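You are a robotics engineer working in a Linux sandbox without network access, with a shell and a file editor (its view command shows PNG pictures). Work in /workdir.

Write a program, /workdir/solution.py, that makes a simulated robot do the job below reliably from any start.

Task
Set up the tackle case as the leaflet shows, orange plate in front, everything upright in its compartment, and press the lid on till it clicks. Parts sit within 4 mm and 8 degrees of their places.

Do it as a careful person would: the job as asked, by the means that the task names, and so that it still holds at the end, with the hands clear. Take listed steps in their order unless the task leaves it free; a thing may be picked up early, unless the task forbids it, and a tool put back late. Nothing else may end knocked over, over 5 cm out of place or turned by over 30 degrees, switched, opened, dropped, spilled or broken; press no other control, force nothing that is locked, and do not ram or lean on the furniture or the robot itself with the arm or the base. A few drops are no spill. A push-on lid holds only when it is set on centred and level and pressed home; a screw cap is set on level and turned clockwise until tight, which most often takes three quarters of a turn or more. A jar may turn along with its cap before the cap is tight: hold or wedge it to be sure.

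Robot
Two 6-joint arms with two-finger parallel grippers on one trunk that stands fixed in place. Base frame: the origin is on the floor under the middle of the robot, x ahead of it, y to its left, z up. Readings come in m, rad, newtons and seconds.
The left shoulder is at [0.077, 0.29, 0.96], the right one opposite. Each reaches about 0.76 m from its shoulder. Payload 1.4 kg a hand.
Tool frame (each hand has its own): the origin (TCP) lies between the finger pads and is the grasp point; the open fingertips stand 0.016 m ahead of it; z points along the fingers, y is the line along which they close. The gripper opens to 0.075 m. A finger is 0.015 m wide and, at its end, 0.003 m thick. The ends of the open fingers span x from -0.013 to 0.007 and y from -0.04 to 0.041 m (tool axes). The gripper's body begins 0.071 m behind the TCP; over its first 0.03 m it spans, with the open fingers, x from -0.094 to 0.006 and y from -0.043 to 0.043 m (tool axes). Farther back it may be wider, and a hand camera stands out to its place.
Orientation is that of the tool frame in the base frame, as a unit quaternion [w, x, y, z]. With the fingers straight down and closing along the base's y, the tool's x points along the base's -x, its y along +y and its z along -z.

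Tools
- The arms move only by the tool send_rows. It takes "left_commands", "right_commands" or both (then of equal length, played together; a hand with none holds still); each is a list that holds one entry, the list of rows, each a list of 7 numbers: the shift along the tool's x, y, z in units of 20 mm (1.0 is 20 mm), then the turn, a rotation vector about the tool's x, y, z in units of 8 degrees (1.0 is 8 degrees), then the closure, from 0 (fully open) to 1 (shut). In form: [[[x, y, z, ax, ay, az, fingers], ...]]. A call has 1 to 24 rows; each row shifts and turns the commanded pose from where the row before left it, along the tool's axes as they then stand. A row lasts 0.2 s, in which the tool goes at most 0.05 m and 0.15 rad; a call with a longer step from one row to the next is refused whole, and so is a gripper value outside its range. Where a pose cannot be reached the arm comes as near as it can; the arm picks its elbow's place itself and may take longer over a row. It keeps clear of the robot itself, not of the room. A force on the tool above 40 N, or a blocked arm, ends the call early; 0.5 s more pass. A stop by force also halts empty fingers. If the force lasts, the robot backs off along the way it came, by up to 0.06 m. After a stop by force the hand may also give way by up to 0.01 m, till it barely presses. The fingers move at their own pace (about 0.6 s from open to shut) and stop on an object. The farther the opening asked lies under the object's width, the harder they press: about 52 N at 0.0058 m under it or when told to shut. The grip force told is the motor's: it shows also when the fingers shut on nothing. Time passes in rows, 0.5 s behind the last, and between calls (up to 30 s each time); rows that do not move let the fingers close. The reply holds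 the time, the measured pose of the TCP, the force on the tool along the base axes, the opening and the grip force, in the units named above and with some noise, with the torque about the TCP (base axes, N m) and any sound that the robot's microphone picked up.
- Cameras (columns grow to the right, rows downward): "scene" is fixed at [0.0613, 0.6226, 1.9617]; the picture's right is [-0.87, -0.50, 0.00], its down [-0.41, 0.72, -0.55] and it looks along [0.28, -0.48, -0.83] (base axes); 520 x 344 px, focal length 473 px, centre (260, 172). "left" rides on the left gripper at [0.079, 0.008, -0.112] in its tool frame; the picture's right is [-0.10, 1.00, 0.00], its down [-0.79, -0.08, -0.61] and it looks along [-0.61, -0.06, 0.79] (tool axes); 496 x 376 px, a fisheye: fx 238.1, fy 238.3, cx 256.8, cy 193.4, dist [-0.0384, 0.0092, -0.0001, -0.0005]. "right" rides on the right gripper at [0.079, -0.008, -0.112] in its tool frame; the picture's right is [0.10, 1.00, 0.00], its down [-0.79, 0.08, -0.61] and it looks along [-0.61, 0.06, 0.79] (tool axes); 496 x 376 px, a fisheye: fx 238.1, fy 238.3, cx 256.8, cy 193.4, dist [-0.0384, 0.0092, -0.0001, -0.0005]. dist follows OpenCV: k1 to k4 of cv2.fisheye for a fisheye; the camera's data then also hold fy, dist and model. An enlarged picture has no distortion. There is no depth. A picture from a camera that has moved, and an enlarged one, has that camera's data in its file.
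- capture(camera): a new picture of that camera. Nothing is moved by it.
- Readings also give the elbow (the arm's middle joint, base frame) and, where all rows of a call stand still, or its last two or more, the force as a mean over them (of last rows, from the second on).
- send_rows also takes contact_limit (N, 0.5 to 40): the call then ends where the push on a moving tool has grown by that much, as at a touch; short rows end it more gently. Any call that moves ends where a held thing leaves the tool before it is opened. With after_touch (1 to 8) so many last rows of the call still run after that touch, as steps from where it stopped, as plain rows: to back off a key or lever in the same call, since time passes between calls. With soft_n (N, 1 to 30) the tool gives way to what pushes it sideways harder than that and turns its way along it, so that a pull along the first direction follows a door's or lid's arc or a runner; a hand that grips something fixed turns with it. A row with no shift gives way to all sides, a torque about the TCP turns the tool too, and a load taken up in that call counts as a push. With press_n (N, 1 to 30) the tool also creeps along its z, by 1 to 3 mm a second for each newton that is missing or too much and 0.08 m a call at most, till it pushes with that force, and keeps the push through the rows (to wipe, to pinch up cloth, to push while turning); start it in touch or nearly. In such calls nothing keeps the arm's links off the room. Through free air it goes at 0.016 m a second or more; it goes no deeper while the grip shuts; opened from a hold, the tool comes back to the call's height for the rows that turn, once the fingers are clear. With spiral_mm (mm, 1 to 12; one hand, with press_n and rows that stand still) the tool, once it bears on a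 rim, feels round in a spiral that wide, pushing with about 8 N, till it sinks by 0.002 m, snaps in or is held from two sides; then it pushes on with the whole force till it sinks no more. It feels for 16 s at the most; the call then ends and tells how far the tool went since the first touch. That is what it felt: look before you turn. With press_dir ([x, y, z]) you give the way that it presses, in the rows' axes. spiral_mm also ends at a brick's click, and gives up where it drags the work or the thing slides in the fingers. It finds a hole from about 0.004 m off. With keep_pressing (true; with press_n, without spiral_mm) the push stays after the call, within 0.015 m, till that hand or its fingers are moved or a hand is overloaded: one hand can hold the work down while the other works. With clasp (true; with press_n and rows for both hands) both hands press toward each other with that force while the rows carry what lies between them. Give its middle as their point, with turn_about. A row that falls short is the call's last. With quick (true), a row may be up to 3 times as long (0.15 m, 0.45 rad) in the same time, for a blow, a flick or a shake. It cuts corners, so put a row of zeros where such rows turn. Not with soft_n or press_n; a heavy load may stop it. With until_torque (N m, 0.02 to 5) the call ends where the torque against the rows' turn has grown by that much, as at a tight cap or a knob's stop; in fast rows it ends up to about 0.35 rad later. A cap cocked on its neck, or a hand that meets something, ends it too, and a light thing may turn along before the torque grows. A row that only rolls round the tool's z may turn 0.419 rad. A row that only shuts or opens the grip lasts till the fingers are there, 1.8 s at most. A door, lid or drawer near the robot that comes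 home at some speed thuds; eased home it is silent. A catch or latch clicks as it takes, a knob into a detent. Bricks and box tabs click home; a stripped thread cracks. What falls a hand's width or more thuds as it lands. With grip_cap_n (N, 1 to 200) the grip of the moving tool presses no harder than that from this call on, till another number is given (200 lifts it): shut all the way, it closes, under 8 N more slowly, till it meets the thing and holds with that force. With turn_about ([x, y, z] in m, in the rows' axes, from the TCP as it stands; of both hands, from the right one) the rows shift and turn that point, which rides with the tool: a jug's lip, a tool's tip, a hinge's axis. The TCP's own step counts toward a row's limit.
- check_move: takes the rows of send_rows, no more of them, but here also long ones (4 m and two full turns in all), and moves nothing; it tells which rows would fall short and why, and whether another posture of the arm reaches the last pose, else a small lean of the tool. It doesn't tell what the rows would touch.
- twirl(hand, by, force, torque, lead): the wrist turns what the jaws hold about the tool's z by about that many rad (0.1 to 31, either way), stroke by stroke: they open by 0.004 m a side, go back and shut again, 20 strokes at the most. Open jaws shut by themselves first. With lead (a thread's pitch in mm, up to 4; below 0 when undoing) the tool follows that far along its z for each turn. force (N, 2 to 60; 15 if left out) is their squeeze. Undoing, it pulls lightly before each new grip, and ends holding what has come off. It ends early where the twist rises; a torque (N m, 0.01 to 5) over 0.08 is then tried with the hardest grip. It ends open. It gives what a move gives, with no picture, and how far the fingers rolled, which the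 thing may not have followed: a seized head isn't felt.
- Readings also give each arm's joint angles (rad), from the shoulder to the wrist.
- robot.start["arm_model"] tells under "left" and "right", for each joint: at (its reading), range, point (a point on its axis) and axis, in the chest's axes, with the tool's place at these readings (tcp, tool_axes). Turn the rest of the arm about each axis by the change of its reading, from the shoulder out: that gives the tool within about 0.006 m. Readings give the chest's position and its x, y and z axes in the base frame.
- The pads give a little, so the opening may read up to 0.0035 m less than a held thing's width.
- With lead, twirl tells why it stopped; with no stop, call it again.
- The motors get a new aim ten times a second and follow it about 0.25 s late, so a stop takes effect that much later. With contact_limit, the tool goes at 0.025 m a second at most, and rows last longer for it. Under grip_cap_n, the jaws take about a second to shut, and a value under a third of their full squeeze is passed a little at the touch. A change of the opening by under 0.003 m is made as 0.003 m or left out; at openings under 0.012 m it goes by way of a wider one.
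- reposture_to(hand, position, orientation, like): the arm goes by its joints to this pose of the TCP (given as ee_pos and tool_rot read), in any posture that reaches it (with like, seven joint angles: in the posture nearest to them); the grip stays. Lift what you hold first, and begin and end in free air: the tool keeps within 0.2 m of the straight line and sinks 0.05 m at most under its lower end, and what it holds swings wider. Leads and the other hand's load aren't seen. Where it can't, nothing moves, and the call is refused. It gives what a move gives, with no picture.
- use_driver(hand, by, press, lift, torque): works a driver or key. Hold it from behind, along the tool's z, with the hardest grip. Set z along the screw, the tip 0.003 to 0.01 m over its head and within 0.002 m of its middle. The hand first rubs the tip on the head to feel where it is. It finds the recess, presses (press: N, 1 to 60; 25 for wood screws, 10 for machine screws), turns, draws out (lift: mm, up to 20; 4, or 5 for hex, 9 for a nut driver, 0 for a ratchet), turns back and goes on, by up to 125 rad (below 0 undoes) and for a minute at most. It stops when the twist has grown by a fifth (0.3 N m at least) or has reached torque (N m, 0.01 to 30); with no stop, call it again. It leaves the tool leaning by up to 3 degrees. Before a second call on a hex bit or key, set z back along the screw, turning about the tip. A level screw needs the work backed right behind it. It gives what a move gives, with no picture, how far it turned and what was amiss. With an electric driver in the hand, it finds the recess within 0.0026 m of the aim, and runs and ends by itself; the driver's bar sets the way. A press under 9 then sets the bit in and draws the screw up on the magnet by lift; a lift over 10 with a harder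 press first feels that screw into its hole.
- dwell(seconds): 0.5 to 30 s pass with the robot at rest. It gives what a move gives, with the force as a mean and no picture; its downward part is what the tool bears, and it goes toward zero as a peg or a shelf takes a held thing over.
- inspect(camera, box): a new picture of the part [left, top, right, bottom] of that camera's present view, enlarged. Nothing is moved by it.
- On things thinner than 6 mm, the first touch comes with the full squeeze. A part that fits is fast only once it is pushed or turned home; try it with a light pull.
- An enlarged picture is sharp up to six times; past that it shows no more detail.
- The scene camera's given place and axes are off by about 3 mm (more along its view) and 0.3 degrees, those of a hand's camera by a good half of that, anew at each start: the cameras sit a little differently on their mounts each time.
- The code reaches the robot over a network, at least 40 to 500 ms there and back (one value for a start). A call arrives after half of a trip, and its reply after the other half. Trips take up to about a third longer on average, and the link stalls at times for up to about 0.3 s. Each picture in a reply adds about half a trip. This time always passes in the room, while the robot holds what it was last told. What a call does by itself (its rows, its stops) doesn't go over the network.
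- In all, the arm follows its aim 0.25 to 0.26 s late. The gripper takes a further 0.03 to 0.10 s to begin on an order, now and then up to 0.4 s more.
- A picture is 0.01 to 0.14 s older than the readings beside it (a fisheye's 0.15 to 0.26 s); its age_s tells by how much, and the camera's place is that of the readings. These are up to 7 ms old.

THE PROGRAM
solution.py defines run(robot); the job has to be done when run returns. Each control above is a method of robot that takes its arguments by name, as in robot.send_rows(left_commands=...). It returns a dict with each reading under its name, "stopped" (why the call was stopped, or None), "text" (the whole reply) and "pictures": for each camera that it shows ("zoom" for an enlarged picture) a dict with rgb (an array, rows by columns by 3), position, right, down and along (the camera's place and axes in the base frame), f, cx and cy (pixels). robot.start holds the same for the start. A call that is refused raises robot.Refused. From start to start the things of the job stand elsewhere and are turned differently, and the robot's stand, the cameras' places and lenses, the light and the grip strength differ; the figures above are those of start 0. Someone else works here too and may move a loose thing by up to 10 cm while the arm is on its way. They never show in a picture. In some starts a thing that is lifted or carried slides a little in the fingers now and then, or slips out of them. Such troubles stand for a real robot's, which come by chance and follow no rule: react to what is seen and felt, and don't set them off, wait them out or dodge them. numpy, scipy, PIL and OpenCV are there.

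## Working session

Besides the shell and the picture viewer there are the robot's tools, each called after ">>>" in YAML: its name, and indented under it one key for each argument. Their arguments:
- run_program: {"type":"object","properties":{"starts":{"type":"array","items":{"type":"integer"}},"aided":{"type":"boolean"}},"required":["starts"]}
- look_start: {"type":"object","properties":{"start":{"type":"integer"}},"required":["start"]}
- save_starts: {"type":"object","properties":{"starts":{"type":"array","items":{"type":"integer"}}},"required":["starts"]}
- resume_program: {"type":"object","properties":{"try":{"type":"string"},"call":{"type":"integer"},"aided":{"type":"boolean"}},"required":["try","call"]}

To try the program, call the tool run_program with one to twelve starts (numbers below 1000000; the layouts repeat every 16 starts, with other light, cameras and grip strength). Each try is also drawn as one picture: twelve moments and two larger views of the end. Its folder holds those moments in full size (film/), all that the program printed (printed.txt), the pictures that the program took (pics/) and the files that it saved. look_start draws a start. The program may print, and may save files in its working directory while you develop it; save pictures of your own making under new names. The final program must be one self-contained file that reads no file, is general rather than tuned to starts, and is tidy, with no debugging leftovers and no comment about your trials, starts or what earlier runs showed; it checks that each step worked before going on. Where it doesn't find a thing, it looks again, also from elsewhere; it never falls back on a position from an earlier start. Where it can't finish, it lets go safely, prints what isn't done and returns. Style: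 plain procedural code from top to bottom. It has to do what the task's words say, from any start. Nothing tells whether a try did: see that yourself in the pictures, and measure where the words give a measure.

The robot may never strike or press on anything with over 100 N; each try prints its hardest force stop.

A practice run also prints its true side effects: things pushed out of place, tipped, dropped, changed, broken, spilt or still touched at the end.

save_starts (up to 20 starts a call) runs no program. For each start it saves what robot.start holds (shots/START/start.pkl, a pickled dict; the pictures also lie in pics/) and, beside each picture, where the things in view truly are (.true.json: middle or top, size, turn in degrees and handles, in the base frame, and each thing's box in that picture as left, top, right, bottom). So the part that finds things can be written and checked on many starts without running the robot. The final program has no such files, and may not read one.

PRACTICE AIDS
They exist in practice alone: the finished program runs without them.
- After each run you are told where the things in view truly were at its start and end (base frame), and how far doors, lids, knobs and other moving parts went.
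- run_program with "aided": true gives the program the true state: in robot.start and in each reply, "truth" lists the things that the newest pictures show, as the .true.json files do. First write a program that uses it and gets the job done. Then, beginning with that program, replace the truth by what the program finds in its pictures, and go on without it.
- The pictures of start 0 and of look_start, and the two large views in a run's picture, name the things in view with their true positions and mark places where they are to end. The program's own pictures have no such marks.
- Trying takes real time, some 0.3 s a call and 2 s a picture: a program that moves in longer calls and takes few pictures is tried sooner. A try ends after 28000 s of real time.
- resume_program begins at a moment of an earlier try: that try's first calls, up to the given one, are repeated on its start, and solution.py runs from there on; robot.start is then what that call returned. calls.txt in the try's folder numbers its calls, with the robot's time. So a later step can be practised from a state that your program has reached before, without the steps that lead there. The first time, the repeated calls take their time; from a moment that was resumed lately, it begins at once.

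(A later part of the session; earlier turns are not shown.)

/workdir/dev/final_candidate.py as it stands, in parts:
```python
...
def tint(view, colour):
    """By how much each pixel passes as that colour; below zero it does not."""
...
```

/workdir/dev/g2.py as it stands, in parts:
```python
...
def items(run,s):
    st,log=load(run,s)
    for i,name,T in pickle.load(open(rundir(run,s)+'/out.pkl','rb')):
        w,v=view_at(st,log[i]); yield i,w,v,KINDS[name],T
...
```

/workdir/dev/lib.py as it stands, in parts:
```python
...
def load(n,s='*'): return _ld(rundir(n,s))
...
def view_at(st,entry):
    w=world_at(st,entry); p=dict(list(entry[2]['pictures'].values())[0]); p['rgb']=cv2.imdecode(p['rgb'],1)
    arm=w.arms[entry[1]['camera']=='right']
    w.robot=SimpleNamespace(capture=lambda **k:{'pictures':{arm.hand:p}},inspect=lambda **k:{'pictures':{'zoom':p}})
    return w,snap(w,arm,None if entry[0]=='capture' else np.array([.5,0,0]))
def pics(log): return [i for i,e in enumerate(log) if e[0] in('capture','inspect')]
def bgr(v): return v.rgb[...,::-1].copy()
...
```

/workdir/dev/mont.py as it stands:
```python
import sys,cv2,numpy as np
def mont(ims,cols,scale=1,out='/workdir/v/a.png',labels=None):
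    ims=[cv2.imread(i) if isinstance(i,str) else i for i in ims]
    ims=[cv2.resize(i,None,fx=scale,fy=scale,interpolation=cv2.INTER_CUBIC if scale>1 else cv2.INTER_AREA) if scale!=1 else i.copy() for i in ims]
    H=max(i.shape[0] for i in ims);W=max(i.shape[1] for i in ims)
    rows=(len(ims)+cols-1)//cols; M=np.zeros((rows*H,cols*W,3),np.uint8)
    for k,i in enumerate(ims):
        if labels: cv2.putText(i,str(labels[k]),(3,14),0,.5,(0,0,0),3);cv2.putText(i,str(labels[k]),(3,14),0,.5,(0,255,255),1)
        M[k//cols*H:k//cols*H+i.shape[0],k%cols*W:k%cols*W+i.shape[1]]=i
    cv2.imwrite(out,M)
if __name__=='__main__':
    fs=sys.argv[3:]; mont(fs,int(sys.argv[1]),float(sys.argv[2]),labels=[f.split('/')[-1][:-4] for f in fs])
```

```bash
cd /workdir; sed -n 420,828p src/e_work.py
```

```text
def look_closer(w, thing):
    """Finds out anew what a thing is and how it lies, from an enlarged picture."""
    point = thing.pose[:2, 3]
    arm = peer(w, point) if in_case(w, thing.pose) else overlook(w, point, 0.11, w.random.uniform(-0.3, 0.3))
    track_case(w, snap(w, arm))
    forget(w, thing)
    notice(w, snap(w, arm, thing.pose[:3, 3], thing.sort.half[0] + 0.03))
    look(w, arm)
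    for each in w.things:
        each.doubt *= not overlap(each, thing)
    note("closer", [(each.sort.name, round(each.merit, 2)) for each in loose(w, thing.sort.upright)])


# ---------------------------------------------------------------- the case

def slide_case(w, stroke):
    """Grips a wall of the case and slides it along the stroke's route."""
    arm, start = stroke.arm, stroke.route[0]
    visit(w, arm, hovering(start @ stroke.hold))
    set_opening(w, arm, WALL_OPENING)
    notice(w, find_case(w, arm))
    if norm(gap(case_pose(w), start)[:2]) > 0.012 or blocking(w, stroke.route):
        return
    travel(w, arm, hovering(case_pose(w) @ stroke.hold))
    descend(w, arm, case_pose(w) @ stroke.hold, 0.022, 0)
    if 0.001 < squeeze(w, arm, 50) < 0.006:
        hold = inv(case_pose(w)) @ tool_pose(w, arm)
        glide(w, arm, *(stroke.route[1:] @ hold), pace=0.015, free=False)
        moved = tool_pose(w, arm) @ inv(hold)
        w.state[CASE_STATE] = *moved[:2, 3], heading(moved)
    loosen_case(w, 0.005, 0.05)
    let_go(w, arm, WALL_OPENING)
    notice(w, find_case(w, arm))


def stand_case(w, goal=None):
    """Slides the case, clearing its way first, until its places are within reach and its plate is in front."""
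    for _ in range(40):
        if goal is None or case_route(w, goal) is None:
            goal = best_stand(w)
            note("stand", w.state[CASE_STATE], goal is not None and np.r_[goal[:2, 3], heading(goal)])
        if goal is None:
            break
        if not apart(case_pose(w), goal, 0.008, 3 * DEG):
            w.stand = case_pose(w)
            return
        route = case_route(w, goal)
        things = blocking(w, route)
        if things:
            unknown = len(missing(w))
            careful(set_aside, w, things[w.random.integers(len(things))], swept(route))
            survey(w, TABLE_LOOKOUTS + MORE_LOOKOUTS, lambda: len(missing(w)) <= unknown)
            continue
        stroke = best_stroke(w, route)
        if stroke.cost == np.inf:
            break
        note("stroke", stroke.arm.hand, stroke.hold[:2, 3], len(stroke.route), len(route))
        slide_case(w, stroke)
        note("case", w.state[CASE_STATE])
    raise Unfinished("the case could not be brought within reach")


def keep_stand(w):
    """Stands the case anew if it has been moved. Tells whether it had."""
    moved = apart(case_pose(w), w.stand, 0.025, 10 * DEG)
    if moved:
        note("MOVED", w.state[CASE_STATE])
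        for arm in w.arms:
            arm.post = None
        survey(w, TABLE_LOOKOUTS)
        stand_case(w, w.stand)
    return moved


def arrive(w, arm, tool):
    """Brings a loaded hand over the case, to above the pose that tool() gives once the case has been seen."""
    visit(w, arm, above(arm, tool()))
    find_case(w, arm)
    if keep_stand(w):
        arrive(w, arm, tool)
    visit(w, arm, above(arm, tool()))


def set_up_case(w):
    """Finds the case and everything else, and stands the case within reach with its plate in front."""
    for arm in w.arms:
        calibrate(w, arm)
    if not plate_in_front(w, nearer(w, w.state[CASE_STATE])):
        w.state[CASE_STATE][2] += np.pi
    w.edge = table_edge(survey(w, TABLE_LOOKOUTS))
    w.things = [thing for thing in w.things if thing.pose[0, 3] > w.edge]
    survey(w, MORE_LOOKOUTS, lambda: not missing(w))
    note("missing", [sort.name for sort in missing(w)], len(w.things), len(w.rack), w.edge)
    w.middle, w.back = case_pose(w)[1, 3], apply(case_pose(w), footprint(CASE_HALF))[:, 0].max() + 0.04
    stand_case(w)


# ---------------------------------------------------------------- dividers

def side_view(w, arm):
    """A tool pose at an end of the case, from which the camera sees the dividers' faces."""
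    return case_pose(w) @ pose([0, 0.21 * arm.side, 0.235], attitude(-arm.side * np.pi / 2, 40 * DEG))


def watch_divider(w, arm):
    """Measures the held divider with the other hand's camera, which sees it from the side."""
    watcher = other(w, arm)
    track_case(w, snap(w, watcher))
    T = measure(w, watcher, DIVIDERS.parts, tool_pose(w, arm) @ arm.held.pose, [0.005, 0, 0.004, 0, 0.12, 0])
    if T is not None:
        note("watched", offset(inv(tool_pose(w, arm) @ arm.held.pose) @ T) * 1000)
        arm.held.pose = inv(tool_pose(w, arm)) @ T
    return T is not None


def seated(w, watcher, target):
    """Looks whether a slot holds its divider, and no higher than it should."""
    find_case(w, watcher)
    T = case_pose(w) @ target.pose
    view = snap(w, watcher, T[:3, 3] + [0, 0, 0.025], 0.045)
    across = np.linspace(-0.018, 0.018, 9)
    face, over = [share_of(view, "orange", apply(T, grid(across, [-0.001 * watcher.side], heights)))
                  for heights in ([0.015, 0.025, 0.033], [0.039])]
    note("seated", face, over)
    return face > 0.7 and not over > 0.3


def review_slot(w, target):
    """Looks whether a divider has dropped into a slot. One that sticks out is listed as loose."""
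    watcher = w.arms[0]
    visit(w, watcher, side_view(w, watcher))
    target.filled = seated(w, watcher, target)
    for height in () if target.filled else (0.03, 0.012):
        guess = raised(case_pose(w) @ target.pose, height)
        T = measure(w, watcher, DIVIDERS.parts, guess, [0.005, 0.001, 0.008, 0.03, 0.2, 0.02])
        if T is not None:
            w.things = [thing for thing in w.things if not within(DIVIDERS, T, thing.pose[:3, 3], 0.03)]
            w.things.append(sighting(DIVIDERS, T))
            break


def slot_in(w, plan, target):
    """Leads the held divider into its slot: near corner first, then against that wall until the far one drops."""
    arm, watcher = plan.arm, other(w, plan.arm)

    def tool(back, height, tilt):
        slot = pose(target.pose[:3, 3] * [1, 1, 0] + [back, aside, height], about(1, -tilt * DEG))
        return case_pose(w) @ slot @ plan.turn @ inv(arm.held.pose)

    def astray():
        return (inv(case_pose(w) @ target.pose) @ tool_pose(w, arm) @ arm.held.pose)[1, 3]

    def sunk(depth):
        return RIM - (tool_pose(w, arm) @ arm.held.pose)[2, 3] > depth

    for back, aside in 0.001 * np.array([(0, 0), (0, 0), (-1, -1), (0, 1), (-2, 0), (1.5, 0), (0, -2), (0, 2)]):
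        arrive(w, arm, lambda: tool(back, RIM, 3))
        watcher.post = side_view(w, watcher)
        step_back(w, watcher)
        descend(w, arm, tool(back, RIM, 3), 0.014, 0.01)
        track_case(w, snap(w, arm))
        watch_divider(w, arm)
        for _ in range(4):
            descend(w, arm, tool(back, RIM, 3), 0.007, 0.004)
            if abs(astray() - aside) < 0.001:
                break
        for step in ((back, RIM - 0.005, 3), (-0.003, RIM - 0.007, 2), (-0.002, RIM - 0.016, 0)):
            inch(w, arm, tool(*step), 0.0007, pace=0.004, free=False)
            note("slot", offset(inv(case_pose(w) @ target.pose) @ tool_pose(w, arm) @ arm.held.pose @ inv(plan.turn)) * 1000)
            if sunk(0.008):
                break
        loosen_case(w, 0.001, 0.005)
        if sunk(0.008) and abs(astray()) < 0.003:
            glide(w, arm, tool(0, CASE_FLOOR - 0.01, 0), pace=0.008, free=False)
            glide(w, arm, tool(0, CASE_FLOOR, 0), pace=0.008, free=False)
            note("depth", astray() * 1000)
            if sunk(0.03) and abs(astray()) < 0.0028:
                break
    else:
        raise Unfinished("a divider does not go into its slot")
    let_go(w, arm, opening_for(DIVIDERS, 0.007))


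# ---------------------------------------------------------------- the lid

def draw_in(w, lid):
    """Drags a lid that lies awkwardly far off a little nearer. Tells whether there was a way to."""
    arm, planned = nearer(w, lid.pose[:2, 3]), lid.pose
    pull = best_pull(w, arm, lid) if norm(planned[:2, 3] - arm.base[:2]) > 0.57 else None
    if pull is None:
        return False
    note("pull", planned[:2, 3], heading(planned), pull[0][:3, 3], pull[1][:3, 3], np.arccos(-pull[0][2, 2]) / DEG)
    visit(w, arm, hovering(pull[0]))
    set_opening(w, arm, FULL_OPENING)
    if still_there(w, arm, lid) and norm(gap(lid.pose, planned)[:2]) < 0.01:
        shift = pose([*gap(lid.pose, planned)[:2], 0])
        set_opening(w, arm, 0)
        descend(w, arm, shift @ pull[0], 0.025, 0.012, 0)
        glide(w, arm, *raised(shift @ pull, -0.008), pace=0.008, free=False)
        note("pulled", gap(tool_pose(w, arm), shift @ pull[1])[:3] * 1000)
        let_go(w, arm, 0)
        set_opening(w, arm, FULL_OPENING)
        forget(w, lid)
    look(w, arm)
    return True


def press(w, arm, **push):
    """Pushes straight down for two seconds."""
    send(w, arm, [arm.aim], rest=10, grip_cap_n=50, press_dir=(-tool_pose(w, arm)[2, :3]).tolist(), **push)
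    arm.aim, arm.in_step = arm.q, False


def press_on(w, plan, target):
    """Sets the held lid on, in a loose grip that lets it settle, presses it and eases off. Tells whether it clicked."""
    arm = plan.arm

    def tool(height):
        return raised(case_pose(w) @ target.pose @ plan.turn @ inv(arm.held.pose), height)

    visit(w, arm, above(arm, tool(0)))
    if not track_case(w, snap(w, arm)):
        step_back(w, arm)
        find_case(w, other(w, arm))
        keep_stand(w)
        visit(w, arm, above(arm, tool(0)))
    check_grip(w, arm)
    descend(w, arm, tool(0), 0.028, 0.022)
    track_case(w, snap(w, arm))
    for _ in range(5):
        descend(w, arm, tool(0), 0.018, 0.014)
        miss = gap(tool_pose(w, arm), tool(0))
        note("over", miss * 1000)
        if norm(miss[:2]) < 0.0014 and abs(miss[5]) < 0.01:
            break
    for height in (0.007, -0.001):
        inch(w, arm, tool(height), 0.0007, free=False, grip_cap_n=6)
        note("lid", gap(tool_pose(w, arm), tool(0)) * 1000)
    w.heard = ""
    for push in ({"press_n": 18}, {"press_n": 30}, {"press_n": 30, "spiral_mm": 5}):
        if "snap" not in w.heard:
            press(w, arm, **push)
            note("pressed", gap(tool_pose(w, arm), tool(0)) * 1000)
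    press(w, arm, press_n=1)
    loosen_case(w, 0.001, 0.005)
    left = tool_pose(w, arm) @ arm.held.pose
    w.things.append(sighting(LID, flat(*left[:2, 3], heading(left), RIM - 0.002)))
    let_go(w, arm, opening_for(LID, 0.01))
    return "snap" in w.heard


# ---------------------------------------------------------------- packing

def in_place(w, target, allowed):
    """Looks whether a place holds its part; in doubt, a second time from elsewhere."""
    misses, point = [], (case_pose(w) @ target.pose)[:2, 3]
    for height, aside, share in ((0.12, 0, 0.8), (0.1, 0.3, 1)):
        arm = overlook(w, point, height, aside)
        find_case(w, arm)
        T = measure(w, arm, target.sort.parts, case_pose(w) @ target.pose, leeway(target.sort, target.pose, 0.003))
        if T is not None:
            misses.append(offset(inv(case_pose(w) @ target.pose) @ T))
            note("in place", target.sort.name, misses[-1] * 1000, true_miss(target))
            miss = np.mean(misses, 0) / (share * allowed)
            if norm(miss[:2]) < 1 and abs(miss[2]) < 1.5 and abs(miss[5]) < 32:
                return True
    look(w, peer(w, point))
    return False


def careful(step, w, *details):
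    """Does a step in which something is carried; if that slips, sees where it went."""
    try:
        step(w, *details)
    except Slipped as slip:
        after_slip(w, *slip.args)


def put_in(w, plan, target, allowed):
    """Carries out a plan for filling a place, and checks the outcome."""
    if not take(w, plan):
        return
    if target.sort is LID:
        target.filled = press_on(w, plan, target)
    elif target.sort is DIVIDERS:
        slot_in(w, plan, target)
        target.filled = seated(w, other(w, plan.arm), target)
        w.upset |= not target.filled
    else:
        lay(w, plan.arm, lambda: case_pose(w) @ target.pose @ plan.turn)
        target.filled = in_place(w, target, allowed)
    if not target.filled:
        look(w, plan.arm)


def hand_over(w, lying, target):
    """Picks a flat divider up by its ends and stands it in the air, where the other hand takes it by its faces.
    One whose ends are not free is first moved by its long edges."""
    def effort(plan):
        fingers = (plan.goal @ plan.hold)[:3, 2]
        taking = strain(w, other(w, plan.arm), raised(plan.goal @ lying.sort.rest @ grips(DIVIDERS)[0], 0.03))
        return plan.cost + taking.min() + 10 * fingers[1] * plan.arm.side + 20 * max(-fingers[2], 0)

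    stands = flat(*grid([0.38, 0.45], [-0.06, 0.06], np.arange(0, 360, 20) * DEG).T, 0.17) @ inv(lying.sort.rest)
    plan = min(transfers(w, lying, stands), key=effort, default=None)
    note("handover", lying.pose[:3, 3], round(heading(lying.pose) / DEG), plan and (plan.arm.hand, round(effort(plan), 1), (plan.goal @ plan.hold)[:3, 2].round(2)))
    if plan is None or lying.pose[2, 3] > 0.01:
        lying.sort, lying.pose = CROSSWISE_DIVIDER, lying.pose @ lying.sort.rest @ inv(CROSSWISE_DIVIDER.rest)
        set_aside(w, lying, [])
        forget(w, lying)
        return
    if effort(plan) > 8 + w.restless:
        return set_aside(w, lying, [], flat(0.45, 0, 0, 0.17) @ lying.sort.rightings[0])
    if take(w, plan):
        giver = plan.arm
        giver.post = plan.goal @ plan.hold
        visit(w, giver, giver.post)
        standing = sighting(DIVIDERS, tool_pose(w, giver) @ giver.held.pose @ lying.sort.rest)
        for _ in range(4):
            for onward in transfers(w, standing, [case_pose(w) @ target.pose] if giver.held else []):
                put_in(w, onward, target, 0)
        if giver.held:
            giver.post = None
            put_down(w, giver)
            look(w, giver)


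def advance(w, target, attempt):
    """Takes one step towards filling a place: clears it, rights the part, brings it nearer, or puts it in."""
    goal, allowed = case_pose(w) @ target.pose, min(0.0027 + 0.0002 * attempt, 0.0035)
    strays = [thing for thing in w.things if thing.sort.upright is not target.sort and in_case(w, thing.pose)]
    if w.upset and strays:
        return look_closer(w, strays[0]) if doubtful(w, strays[0]) else set_aside(w, strays[0], [])
    if w.upset and attempt and target.sort is DIVIDERS:
        review_slot(w, target)
        if target.filled:
            return
    things = find(w, target.sort)
    things = ([thing for thing in things if in_case(w, thing.pose)]
              or [thing for thing in things if thing.sort is target.sort] or things)
    props = touching(w, things[0].sort, things[0].pose)
    if props and attempt % 3 == 2:
        return set_aside(w, props[0], [])
    if doubtful(w, things[0]):
        return look_closer(w, things[0])
    if things[0].sort is FLAT_DIVIDER:
        return hand_over(w, things[0], target)
    if things[0].sort.rightings:
        return set_upright(w, things[0])
    limit = attempt + (5 if target.sort is LID else 16)
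    plans = [plan for thing in things if thing.sort is target.sort for plan in transfers(w, thing, [goal])]
    plan = min((plan for plan in plans if plan.cost < limit), key=lambda plan: plan.cost, default=None)
    note("pack", target.sort.name, plan and (plan.arm.hand, plan.thing.pose[:2, 3].round(3), round(plan.cost, 1), round(np.arccos(-plan.hold[2, 2]) / DEG)))
    if plan is not None:
        return put_in(w, plan, target, allowed)
    if in_case(w, things[0].pose) and target.sort not in (DIVIDERS, LID):
        target.filled = in_place(w, target, 0.0035)
    if not target.filled:
        set_aside(w, things[0], [], goal)


def pack(w, target):
    """Fills a place, in as many steps as it takes."""
    if target.sort is not DIVIDERS:
        for arm in w.arms:
            arm.post = None
    for attempt in range(24):
        keep_stand(w)
        w.restless = 0.3 * attempt
        careful(advance, w, target, attempt)
        if target.filled:
            w.things = [thing for thing in w.things if norm(gap(thing.pose, case_pose(w) @ target.pose)[:2]) > 0.015]
            checkpoint(w)
            return
    raise Unfinished(f"the {target.sort.name} could not be put in its place")


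def fill_case(w):
    """Packs the parts in the leaflet's order. If anything has fallen, all are checked again before the lid goes on."""
    *parts, lid = w.places
    for review in (True, True, False):
        for target in parts:
            if not target.filled:
                pack(w, target)
        for target in parts:
            if review and w.upset and target.sort is not DIVIDERS:
                target.filled = False
                target.filled = in_place(w, target, 0.0037)
        if all(target.filled for target in parts):
            return pack(w, lid)


def run(robot):
    w = begin(robot)
    try:
        set_up_case(w)
        checkpoint(w)
        fill_case(w)
    except (Unfinished, robot.Refused) as reason:
        print(f"Stopped: {reason}. Not in place:", ", ".join(each.sort.name for each in w.places if not each.filled))
    for arm in sorted(w.arms, key=lambda arm: not arm.held):
        try:
            if arm.held:
                careful(put_down, w, arm)
            arm.post = None
            step_back(w, arm)
        except (Unfinished, robot.Refused) as reason:
            print("The hand could not be cleared:", reason)
```

```bash
cd /workdir; cat dev/sh2.py; cat dev/lib.py; ls runs/073_start194 | head -30; grep -n "" runs/073_start194/notes.txt | sed -n 1,140p | cut -c1-170 | tail -100
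```

```text
from lib import *
# sh2.py run scale cols start:idx[r] ...
n,scale,cols=sys.argv[1],float(sys.argv[2]),int(sys.argv[3]); ims=[]; L=[]; C={}
for arg in sys.argv[4:]:
    s,a=arg.split(':')
    if s not in C: C[s]=load(n,s)
    st,log=C[s]; P=pics(log)
    i=max(p for p in P if p<int(a.rstrip('r'))); w,v=view_at(st,log[i]); im=bgr(v)
    if not a.endswith('r'):
        items=[(t.sort,t.pose) for t in w.things]+[(x.held.sort,tool_pose(w,x)@x.held.pose) for x in w.arms if x.held]
        for sort,T in items:
            for _,shape in sort.parts:
                if apply(inv(v.pose),apply(T,shape))[:,2].min()>.02: dots(im,outline(v,apply(T,shape))[1],(0,255,0))
        dots(im,project(v,apply(case_pose(w),rim_points()[0])),(0,0,255))
    ims.append(im); L.append(f'{s}:{i+1}')
mont(ims,cols,scale,labels=L)
import sys,glob,pickle,json,time
sys.path.insert(0,'/workdir/dev')
for _f in sorted(glob.glob('/workdir/src/[a-z]_*.py')): exec(compile(open(_f).read(),_f,'exec'))
from mont import mont
def note(*a): pass
ALL={s.name:s for s in [*KINDS.values(),*FALLEN,CROSSWISE_DIVIDER,*WAISTS.values()]}
ALL.update({k.split(',')[0].replace('85','90').replace('84','90').replace('116','105'):v for k,v in list(ALL.items())})
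np.set_printoptions(precision=3,suppress=True,linewidth=220)
def rundir(n,s='*'): return glob.glob(f'/workdir/runs/{int(n):03d}_start{s}')[0]
def _ld(d):
    st,log=pickle.load(open(d+'/log.pkl','rb'))
    if len(st.get('pictures') or {})<3 or 'arm_model' not in st:
        first=min(glob.glob('/workdir/runs/*_start'+d.split('start')[1]+'/log.pkl')); st=pickle.load(open(first,'rb'))[0]
    return st,log
def load(n,s='*'): return _ld(rundir(n,s))
def world_at(st,entry):
    w=begin(SimpleNamespace(start=st)); s=entry[3]; w.state=s['state'].copy() if len(s['state'])==57 else w.state
    for a,d in zip(w.arms,s['arms']): a.__dict__.update(d); a.link=a.q-BACKLASH*a.way
    if 'spread' in s: w.spread=s['spread'].astype(float)
    if 'world' in entry[2]:
        d=pickle.loads(entry[2]['world']); w.things=[SimpleNamespace(sort=ALL[n],pose=T,doubt=1,merit=1) for n,T in d['things']]
        for p,f in zip(w.places,d['filled']): p.filled=f
        for a,h in zip(w.arms,d['held']): a.held=h and SimpleNamespace(sort=ALL[h[0]],pose=h[1])
    return w
def view_at(st,entry):
    w=world_at(st,entry); p=dict(list(entry[2]['pictures'].values())[0]); p['rgb']=cv2.imdecode(p['rgb'],1)
    arm=w.arms[entry[1]['camera']=='right']
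    w.robot=SimpleNamespace(capture=lambda **k:{'pictures':{arm.hand:p}},inspect=lambda **k:{'pictures':{'zoom':p}})
    return w,snap(w,arm,None if entry[0]=='capture' else np.array([.5,0,0]))
def pics(log): return [i for i,e in enumerate(log) if e[0] in('capture','inspect')]
def bgr(v): return v.rgb[...,::-1].copy()
def dots(im,uv,c=(0,0,255),r=0):
    for u,v in np.asarray(uv).reshape(-1,2):
        if abs(u)<5000 and abs(v)<5000: cv2.circle(im,(int(u),int(v)),r,c,-1)
    return im
def logs(n): return [(int(d.split('start')[1]),*_ld(d)) for d in sorted(glob.glob(f'/workdir/runs/{int(n):03d}_*'))]
def truth(s): return json.load(open(glob.glob(f'/workdir/shots/{s%16}/pics/*scene*.true.json')[0]))['things']

def replay(w,entry):
    """view of a logged picture inside an existing world w"""
    p=dict(list(entry[2]['pictures'].values())[0]); p['rgb']=cv2.imdecode(p['rgb'],1); h=int(entry[1]['camera']=='right'); arm=w.arms[h]; d=entry[3]['arms'][h]
    note_posture(w,arm,d['q'],forward(arm,d['q'])); arm.way=d['way']; arm.link=arm.q-BACKLASH*arm.way; arm.width=d['width']
    w.robot=SimpleNamespace(capture=lambda **k:{'pictures':{arm.hand:p}},inspect=lambda **k:{'pictures':{'zoom':p}})
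    return snap(w,arm,None if entry[0]=='capture' else np.array([.5,0,0]))
def scatter(x,y,c,xr,yr,gx,gy,W=260,H=220):
    im=np.full((H,W,3),255,np.uint8); f=lambda a,b:(int((a-xr[0])/(xr[1]-xr[0])*W),int(H-(b-yr[0])/(yr[1]-yr[0])*H))
    for g in np.arange(np.ceil(xr[0]/gx)*gx,xr[1],gx): cv2.line(im,f(g,yr[0]),f(g,yr[1]),(120,)*3 if abs(g)<1e-9 else (220,)*3)
    for g in np.arange(np.ceil(yr[0]/gy)*gy,yr[1],gy): cv2.line(im,f(xr[0],g),f(xr[1],g),(120,)*3 if abs(g)<1e-9 else (220,)*3)
    C=cv2.applyColorMap((255*(c-np.min(c))/(np.ptp(c)+1e-9)).astype(np.uint8)[:,None],cv2.COLORMAP_JET)[:,0]
    for a,b,k in zip(x,y,C): cv2.circle(im,f(a,b),1,tuple(int(v) for v in k),-1)
    cv2.rectangle(im,(0,0),(W-1,H-1),(0,0,0)); return im
_h=open('/workdir/dev/hooks.py').read(); exec(_h[_h.index('def true_case'):])
def ck(n,s,c=None):
    d=rundir(n,s); c=c or max(int(f.split('ck')[-1][:-4]) for f in glob.glob(d+'/ck*.pkl'))
    class U(pickle.Unpickler):
        def persistent_load(s,k): return None if k=='robot' else ALL[k]
    return U(open(f'{d}/ck{c}.pkl','rb')).load()
calls.txt
ck261.pkl
film
film.png
log.pkl
notes.txt
pics
printed.txt
solution.py
13:93 up 0.044 [ -6.    0.1 -20.1]
14:95 aside spool [ 0.439 -0.08 ] ('right', array([ 0.48 , -0.171]), np.float64(0.0))
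15:100 measure 0.98 1 0.85
16:103 measure 1 1 0.84
17:106 sunk [-0.8 -0.  -0.2 -0.9 -0.3  2.5]
18:107 width 0.0449
19:112 measure 1 0.67 0.84
20:112 grip [ 0.305  0.278  0.278  0.093  0.43  -0.99 ]
21:118 laid [ 0.7  0.2  1.8  3.2 -3.9  0.1]
22:121 up 0.064 [ -5.5   0.1 -16.9]
23:123 aside yellow bobber [0.449 0.217] ('left', array([0.39 , 0.519]), np.float64(0.0))
24:128 measure 1 1 0.98
25:131 measure 0.94 1 0.98
26:134 sunk [-0.2 -0.1 -0.2 -2.9  3.9 -1.9]
27:135 width 0.0259
28:140 measure 1 0.57 0.91
29:140 grip [ 0.854  0.136 -0.027 -0.053  0.125 -0.226]
30:146 laid [ 0.5 -0.   0.6  0.8 -2.8 -4.4]
31:149 up 0.045 [ -6.8  -0.2 -19.2]
32:151 aside red bobber [0.393 0.06 ] ('left', array([0.48 , 0.429]), np.float64(0.0))
33:155 measure 0.99 1 0.97
34:158 measure 0.92 1 0.97
35:161 again [-2.8  0.1 -1.6  0.1 -1.5  1.7]
36:163 sunk [-2.   0.1 -0.3  0.9 -6.2  1.6]
37:164 width 0.0254
38:169 measure 1 0.56 0.96
39:169 grip [-0.3  0.2 -0.1  0.8  4.1  0.4]
40:175 laid [-0.3 -0.3  0.2 -2.2  0.4 -3.3]
41:178 up 0.045 [ -2.6   0.1 -17.3]
42:180 aside gold lure [0.38  0.224] ('left', array([0.39 , 0.609]), np.float64(0.0))
43:184 measure 1 0.85 0.96
44:187 measure 0.97 0.85 0.95
45:190 sunk [-0.3 -0.7 -0.7 -1.1  2.8  7.1]
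46:191 width 0.0206
47:197 measure 1 0.63 0.98
48:197 grip [-0.3  0.2 -0.2 -1.1  0.2 -6.2]
49:203 laid [-0.4  0.1  0.9  0.4 -2.7  0.1]
50:206 up 0.04 [ -3.8  -0.2 -18. ]
51:208 stroke left [ 0.091 -0.033] 25 29
52:226 up 0.02 [  1.   -3.5 -19.3]
53:228 case [0.4 0.  1.1]
54:228 stroke left [-0.03  -0.033] 29 29
55:242 up 0.02 [ -3.6   1.3 -16.7]
56:244 case [0.43  0.071 0.058]
57:244 stroke right [-0.03  -0.035] 11 11
58:259 up 0.02 [ -3.6  -1.2 -16.3]
59:261 case [0.43  0.07  0.031]
60:261 CK 261
61:261 pack divider ('right', array([ 0.376, -0.215]), np.float64(0.6), 30)
62:266 measure 0.78 1 0.9
63:269 measure 0.79 1 0.83
64:269 pack divider ('right', array([ 0.368, -0.215]), np.float64(0.8), 30)
65:273 measure 0.71 1 0.78
66:276 measure 0.79 1 0.86
67:279 sunk [ 0.4 -0.2 -0.4 -0.7  6.5 -3.5]
68:280 width 0.0014
69:291 measure 0.59 0.8 0.74
70:291 watched [-1.6 -0.  -1.8 -0.  -5.5  0. ]
71:294 slot [  0.3   0.7  36.6  -3.1 -55.1  -2.2]
72:295 slot [ -0.1   0.9  35.9  -2.1 -53.5  -1.4]
73:296 slot [  3.4   3.7  35.9   9.1 -28.8  -0.7]
74:305 measure 0.59 0.78 0.75
75:305 watched [ 0.9 -0.   0.2 -0.   7.6 -0. ]
76:308 slot [  1.1   1.   36.4   4.8 -53.8   1.7]
77:309 slot [ -0.6   0.6  35.7   2.8 -45.8   3.5]
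78:310 slot [  2.5   4.2  35.6   9.7 -27.3   5.5]
79:319 measure 0.62 0.78 0.74
80:319 watched [-0.4 -0.  -0.2 -0.  -2.9  0. ]
81:322 slot [  0.1  -0.6  35.4  -5.6 -53.2   1.8]
82:323 slot [  0.6   0.1  35.1  -2.9 -54.9   1.6]
83:324 slot [  2.7   2.1  35.2   6.4 -27.7   3.2]
84:333 measure 0.53 0.79 0.75
85:333 watched [ 0.3 -0.   0.2 -0.   5.4 -0. ]
86:336 slot [  0.7   0.5  35.9  -1.5 -55.    3.8]
87:337 slot [  0.5   0.4  35.3  -2.1 -54.1   3.9]
88:338 slot [  2.8   3.5  35.5   5.1 -28.5   6.6]
89:347 measure 0.64 0.78 0.76
90:347 watched [ 0.6 -0.   0.  -0.  -5.8 -0. ]
91:350 slot [  0.9   2.2  40.    1.9 -63.3  -5. ]
92:351 slot [ -0.7   1.9  36.2   3.5 -53.4  -2.9]
93:352 slot [  3.9   4.1  35.8  10.3 -32.6  -4.4]
94:361 measure 0.57 0.78 0.76
95:361 watched [-0.1  0.  -0.2 -0.   5.5 -0. ]
96:370 slot [  3.7   1.9  38.5   9.9 -62.4  -3.4]
97:371 slot [  0.8   1.3  35.8  11.7 -54.3  -0.2]
98:372 slot [  3.5   4.3  35.4   6.8 -31.1   1.2]
99:381 measure 0.52 0.78 0.76
100:381 watched [ 0.336  0.     0.035 -0.    -0.772 -0.   ]
101:384 slot [ -0.4  -2.5  35.7  -6.7 -48.   -0.1]
102:385 slot [ -0.7  -1.7  35.4  -3.7 -46.    0.8]
103:386 slot [  3.2   1.6  35.4   8.6 -29.6   1.5]
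104:395 measure 0.55 0.78 0.78
105:395 watched [ 0.9 -0.   0.1 -0.   2.6 -0. ]
106:400 slot [  0.8   2.5  36.3   1.3 -51.6   1.1]
107:401 slot [  0.7   2.7  35.7   1.3 -50.2   1.6]
108:402 slot [  3.9   5.8  35.7   8.1 -29.7   3.7]
109:405 measure 0.71 0.51 0.97
110:405 grip [ 0.2  0.9 -0.2 -0.5  0.5 50.4]
111:411 laid [-0.7 -0.   0.6 -3.3 -0.5 -4.5]
112:414 up 0.02 [ -6.9  -1.2 -16.2]
```

```bash
cd /workdir/dev; python3 sh2.py 73 0.8 3 194:269 194:276 194:276r 194:291 194:291r 194:405
```

```text
(no output)
```

View /workdir/v/a.png

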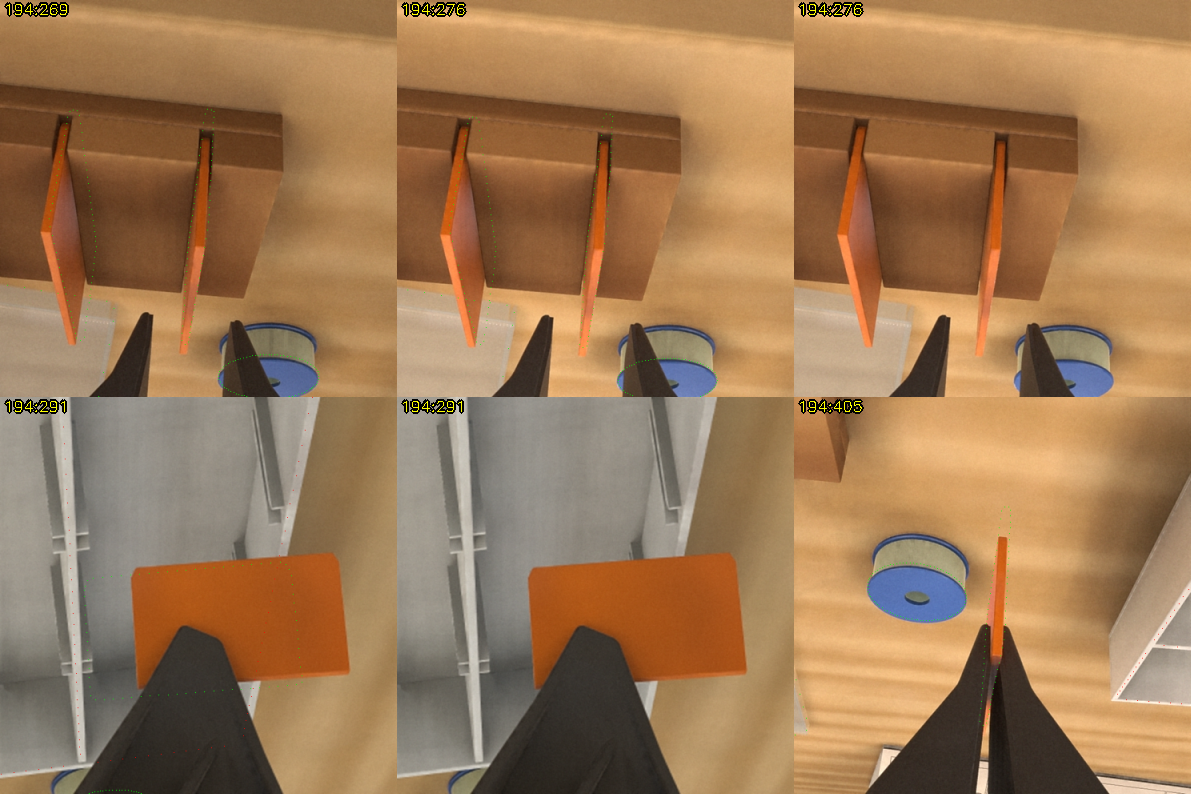

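```bash
cd /workdir/dev; cat > q40.py <<'E'
from lib import *
st,log=load(73,194); P=pics(log); ims=[]
for a in (266,276,291):
    i=max(p for p in P if p<a); w,v=view_at(st,log[i])
    t=tint(v,'orange'); im=bgr(v); m=im.copy(); m[t>0]=(0,255,0); ims+= [im,m]
    if a==276:
        for name,(u,vv) in dict(rack=(200,250),rack2=(180,170),div=(255,250),div2=(65,250),divface=(80,330),wood=(400,200),rackside=(120,300)).items():
            r,g,b=v.log[vv,u]; print(name,v.rgb[vv,u],round(r-g,2),round(b-g,2),round(r,2))
        print(v.arm.cast)
mont(ims,4,0.6)
E
python3 q40.py
```

```text
rack [124  77  46] 0.41 -0.47 4.74
rack2 [147  93  50] 0.39 -0.56 4.9
div [190  86  18] 0.72 -1.38 5.17
div2 [198  89  17] 0.73 -1.44 5.2
divface [160  79  42] 0.63 -0.57 5.0
wood [182 137  88] 0.23 -0.4 5.13
rackside [115  74  45] 0.39 -0.44 4.66
[0.105 0.061 0.033]
```

View /workdir/v/a.png

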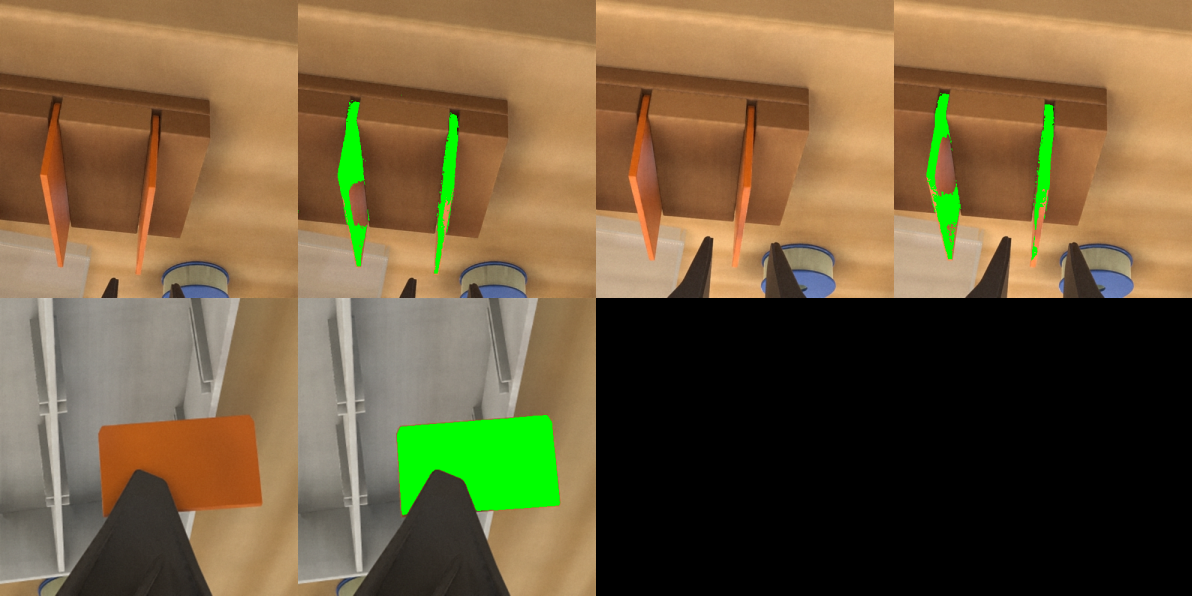

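```bash
cd /workdir/dev; cat > q41.py <<'E'
import glob,re,numpy as np
rows=[]
for d in sorted(glob.glob('/workdir/runs/0[5-7]*_start*')):
    if int(d.split('/')[-1][:3])<59: continue
    try: L=open(d+'/notes.txt').read().split('\n')
    except: continue
    cur=None
    for l in L:
        p=l.split()
        if len(p)<2: continue
        if p[1]=='pack': cur=dict(d=d.split('/')[-1],c=p[0],m=[],w=[],slots=0) if p[2]=='divider' else None; 
        if p[1]=='pack' and cur: rows.append(cur)
        if cur is None: continue
        if p[1]=='measure': cur['m'].append(float(p[2]))
        if p[1]=='watched': cur['w'].append([float(x) for x in re.findall(r'-?\d+\.?\d*',l.split('watched')[1])])
        if p[1]=='slot': cur['slots']+=1
R=[r for r in rows if r['w']]
x=np.array([r['w'][0][0] for r in R]); print(len(R),'x pct',np.percentile(x,[0,1,5,25,50,75,95,99,100]))
print('tries',np.bincount([len(r['w']) for r in R]))
print('rack agree',np.percentile([r['m'][1] for r in R],[0,1,5,25,50,75]),'watch agree',np.percentile([r['m'][2] for r in R if len(r['m'])>2],[0,1,5,25,50,75]))
for r in R:
    if abs(r['w'][0][0])>3.5 or len(r['w'])>2 or r['m'][2]<0.8: print(r['d'],r['c'],r['m'][:5],[a[0] for a in r['w']])
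print('unwatched',[(r['d'],r['c'],r['m']) for r in rows if r['slots'] and not r['w']])
E
python3 q41.py
```

```text
259 x pct [-10.6    -8.52   -4.61   -0.5     1.6     4.35    8.6    10.884  11.8  ]
tries [  0 240  16   1   0   1   0   0   1]
rack agree [0.59  0.68  0.729 0.81  0.88  0.91 ] watch agree [0.59 0.89 0.93 0.98 1.   1.  ]
059_start146 219 [0.81, 0.84, 0.98] [4.6]
059_start146 359 [0.97, 0.91, 1.0] [-3.7]
059_start146 428 [0.97, 0.89, 1.0, 1.0] [-4.1, -0.001]
059_start147 169 [0.8, 0.88, 1.0] [3.7]
059_start147 272 [0.77, 0.93, 1.0] [3.8]
059_start148 145 [0.88, 0.74, 0.98] [11.1]
059_start148 184 [0.81, 0.68, 0.93] [11.8]
059_start148 221 [0.88, 0.91, 1.0] [4.3]
059_start148 255 [0.74, 0.84, 0.97] [4.4]
059_start148 288 [0.65, 0.75, 1.0] [3.9]
059_start148 321 [0.72, 0.74, 0.97] [4.3]
059_start149 149 [0.93, 0.92, 1.0] [4.0]
059_start149 186 [0.97, 0.89, 1.0, 1.0] [4.4, -0.254]
059_start149 241 [0.66, 0.86, 1.0] [6.3]
059_start150 260 [0.92, 0.79, 1.0] [4.3]
059_start151 221 [0.93, 0.73, 0.98] [4.4]
059_start151 257 [0.95, 0.92, 1.0] [6.0]
059_start151 335 [0.95, 0.78, 0.98] [4.6]
059_start152 166 [0.88, 0.81, 0.98] [4.4]
059_start152 205 [0.77, 0.8, 0.97] [-10.6]
059_start152 240 [0.91, 0.77, 0.98] [6.6]
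059_start152 278 [0.74, 0.9, 0.97] [3.9]
059_start152 346 [0.82, 0.68, 0.91] [9.0]
059_start153 161 [0.81, 0.85, 0.95] [-4.2]
059_start153 197 [0.96, 0.88, 1.0] [-4.5]
059_start153 264 [0.82, 0.89, 1.0] [-4.2]
059_start153 298 [0.87, 0.91, 1.0] [-3.8]
059_start153 331 [0.78, 0.89, 0.98] [4.5]
067_start154 211 [0.85, 0.9, 1.0] [4.0]
067_start154 309 [0.73, 0.84, 0.97] [4.3]
067_start154 346 [0.79, 0.89, 0.93] [4.2]
067_start154 384 [0.73, 0.89, 0.93] [4.7]
067_start155 169 [0.97, 0.84, 1.0] [4.4]
067_start155 239 [0.81, 0.92, 1.0] [4.0]
067_start156 210 [0.91, 0.91, 1.0] [-3.7]
067_start157 271 [0.58, 0.77, 1.0] [9.4]
067_start157 306 [0.76, 0.82, 1.0] [-5.0]
067_start157 339 [0.65, 0.77, 1.0] [8.6]
067_start157 443 [0.76, 0.73, 0.98] [-4.3]
067_start158 233 [0.75, 0.71, 1.0] [-9.9]
067_start158 269 [0.93, 0.88, 1.0] [-4.4]
067_start158 374 [0.97, 0.92, 1.0] [-4.3]
067_start159 206 [0.82, 0.85, 0.95, 1.0, 1.0] [-5.8, 0.0, -0.2, -0.2, 0.3]
067_start159 408 [0.76, 0.8, 0.95] [-9.1]
067_start160 140 [0.69, 0.89, 1.0] [5.2]
067_start160 177 [0.87, 0.77, 1.0] [4.5]
067_start160 285 [0.96, 0.89, 1.0] [3.8]
067_start161 252 [0.71, 0.91, 1.0] [5.9]
067_start161 325 [0.95, 0.92, 1.0] [3.9]
070_start162 226 [0.68, 0.84, 1.0] [6.8]
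070_start162 266 [0.81, 0.89, 1.0] [5.9]
070_start162 305 [0.73, 0.76, 1.0] [5.3]
070_start162 338 [0.74, 0.79, 1.0] [4.9]
070_start162 378 [0.91, 0.91, 1.0, 1.0] [4.0, -0.4]
070_start163 163 [0.68, 0.88, 1.0] [5.4]
070_start163 334 [0.92, 0.88, 0.97] [3.9]
070_start164 134 [0.85, 0.86, 0.98] [3.8]
070_start164 275 [0.76, 0.72, 1.0] [8.5]
070_start164 310 [0.72, 0.8, 1.0, 0.98] [4.7, -0.062]
070_start165 176 [0.89, 0.69, 1.0] [5.5]
070_start165 211 [0.88, 0.69, 0.98] [4.5]
070_start165 245 [0.84, 0.73, 1.0] [3.6]
070_start165 281 [0.91, 0.81, 1.0] [4.2]
070_start165 314 [0.7, 0.79, 1.0] [4.0]
070_start166 282 [0.84, 0.83, 0.98] [4.6]
070_start167 215 [0.84, 0.69, 0.98] [10.6]
070_start167 251 [0.9, 0.92, 1.0] [5.5]
070_start167 289 [0.95, 0.91, 1.0] [-3.8]
070_start167 329 [0.82, 0.88, 1.0] [5.3]
070_start167 366 [0.97, 0.93, 0.98] [4.0]
070_start168 166 [0.8, 0.93, 1.0, 0.98, 0.98] [10.1, -0.1, 0.103]
070_start168 237 [0.85, 0.92, 1.0] [4.4]
070_start168 270 [0.88, 0.81, 1.0] [8.8]
070_start168 304 [0.86, 0.85, 1.0, 1.0] [4.0, 0.196]
070_start168 353 [0.81, 0.86, 1.0] [3.9]
070_start168 391 [0.89, 0.92, 1.0] [3.8]
070_start169 205 [0.76, 0.88, 1.0] [4.9]
070_start169 240 [0.75, 0.81, 1.0] [-5.6]
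070_start169 279 [0.77, 0.79, 1.0] [-5.5]
070_start169 349 [0.77, 0.91, 1.0] [4.4]
070_start169 390 [0.79, 0.91, 1.0] [-4.7]
071_start170 247 [0.9, 0.91, 0.96] [-3.7]
071_start170 285 [0.88, 0.9, 1.0] [3.9]
071_start170 324 [0.88, 0.93, 1.0] [4.4]
071_start171 174 [0.83, 0.72, 0.98] [9.6]
071_start171 244 [0.81, 0.89, 1.0] [4.5]
071_start172 191 [0.73, 0.78, 0.95] [4.3]
071_start172 265 [0.8, 0.93, 0.79] [-3.8]
071_start173 262 [0.75, 0.71, 1.0, 1.0] [-4.1, -0.221]
071_start173 323 [0.85, 0.76, 0.93] [-3.7]
071_start173 359 [0.85, 0.84, 1.0] [-4.8]
071_start174 244 [0.73, 0.91, 1.0] [-6.2]
071_start174 315 [0.95, 0.88, 1.0] [-3.7]
071_start174 349 [0.73, 0.93, 1.0] [-4.2]
071_start174 382 [0.86, 0.85, 1.0] [-3.9]
071_start176 142 [0.81, 0.91, 1.0, 1.0] [4.4, 0.3]
071_start176 196 [0.88, 0.84, 1.0] [4.8]
071_start176 238 [0.92, 0.91, 1.0] [4.3]
071_start176 271 [0.88, 0.92, 1.0] [4.5]
071_start177 263 [0.93, 0.81, 1.0] [4.1]
071_start177 332 [0.88, 0.91, 1.0] [3.9]
071_start178 231 [0.73, 0.76, 1.0] [10.8]
071_start178 267 [0.74, 0.68, 1.0] [11.0]
071_start178 301 [0.78, 0.74, 1.0] [5.1]
071_start178 343 [0.79, 0.8, 0.97] [4.1]
071_start178 380 [0.69, 0.73, 0.97] [4.5]
071_start178 414 [0.77, 0.84, 1.0] [3.8]
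073_start179 170 [0.76, 0.81, 1.0] [4.4]
073_start179 357 [0.73, 0.73, 0.98] [7.3]
073_start180 166 [0.85, 0.88, 1.0] [6.1]
073_start180 204 [0.93, 0.81, 0.98, 1.0] [4.5, 0.1]
073_start180 259 [0.85, 0.91, 1.0] [4.0]
073_start180 324 [0.96, 0.84, 1.0] [3.7]
073_start180 361 [0.86, 0.86, 1.0] [4.0]
073_start181 274 [0.79, 0.86, 1.0] [3.6]
073_start181 307 [0.89, 0.91, 1.0] [4.5]
073_start181 343 [0.84, 0.89, 1.0] [5.8]
073_start182 221 [0.89, 0.96, 0.95] [4.7]
073_start182 256 [0.71, 0.84, 0.98] [5.4]
073_start182 290 [0.72, 0.77, 0.91] [8.6]
073_start183 201 [0.92, 0.9, 0.96, 0.93] [-3.7, -0.3]
073_start183 288 [0.75, 0.88, 1.0] [-4.9]
073_start183 332 [0.9, 0.89, 0.95] [-6.4]
073_start183 369 [0.89, 0.92, 1.0] [4.2]
073_start184 188 [0.75, 0.69, 1.0] [9.9]
073_start184 226 [0.81, 0.83, 1.0] [-3.9]
073_start184 263 [0.81, 0.74, 0.95] [-8.1]
073_start184 296 [0.85, 0.84, 0.98] [3.6]
073_start184 334 [0.8, 0.81, 1.0] [4.1]
073_start184 374 [0.58, 0.59, 0.95] [9.4]
073_start185 208 [0.88, 0.93, 1.0] [-4.6]
073_start185 313 [0.85, 0.92, 1.0] [4.1]
073_start185 349 [0.85, 0.92, 0.97, 0.98] [3.7, 0.4]
073_start194 269 [0.71, 0.79, 0.59, 0.59, 0.62] [-1.6, 0.9, -0.4, 0.3, 0.6, -0.1, 0.336, 0.9]
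073_start196 121 [0.92, 0.92, 1.0] [3.7]
073_start196 159 [0.76, 0.91, 0.98] [7.4]
073_start196 192 [0.8, 0.91, 1.0] [4.4]
073_start196 295 [0.77, 0.92, 1.0] [5.1]
073_start199 208 [0.91, 0.79, 0.93] [4.2]
073_start199 247 [0.93, 0.91, 1.0] [-3.9]
073_start199 287 [0.89, 0.75, 1.0] [4.7]
073_start199 329 [0.77, 0.95, 1.0] [-4.4]
073_start199 366 [0.83, 0.82, 1.0, 1.0] [-4.0, -0.018]
073_start200 144 [0.88, 0.84, 1.0, 1.0] [4.6, 0.1]
073_start200 202 [0.95, 0.84, 1.0] [4.4]
073_start200 235 [0.81, 0.85, 1.0] [4.1]
073_start200 339 [0.97, 0.72, 0.98] [4.0]
unwatched []
```

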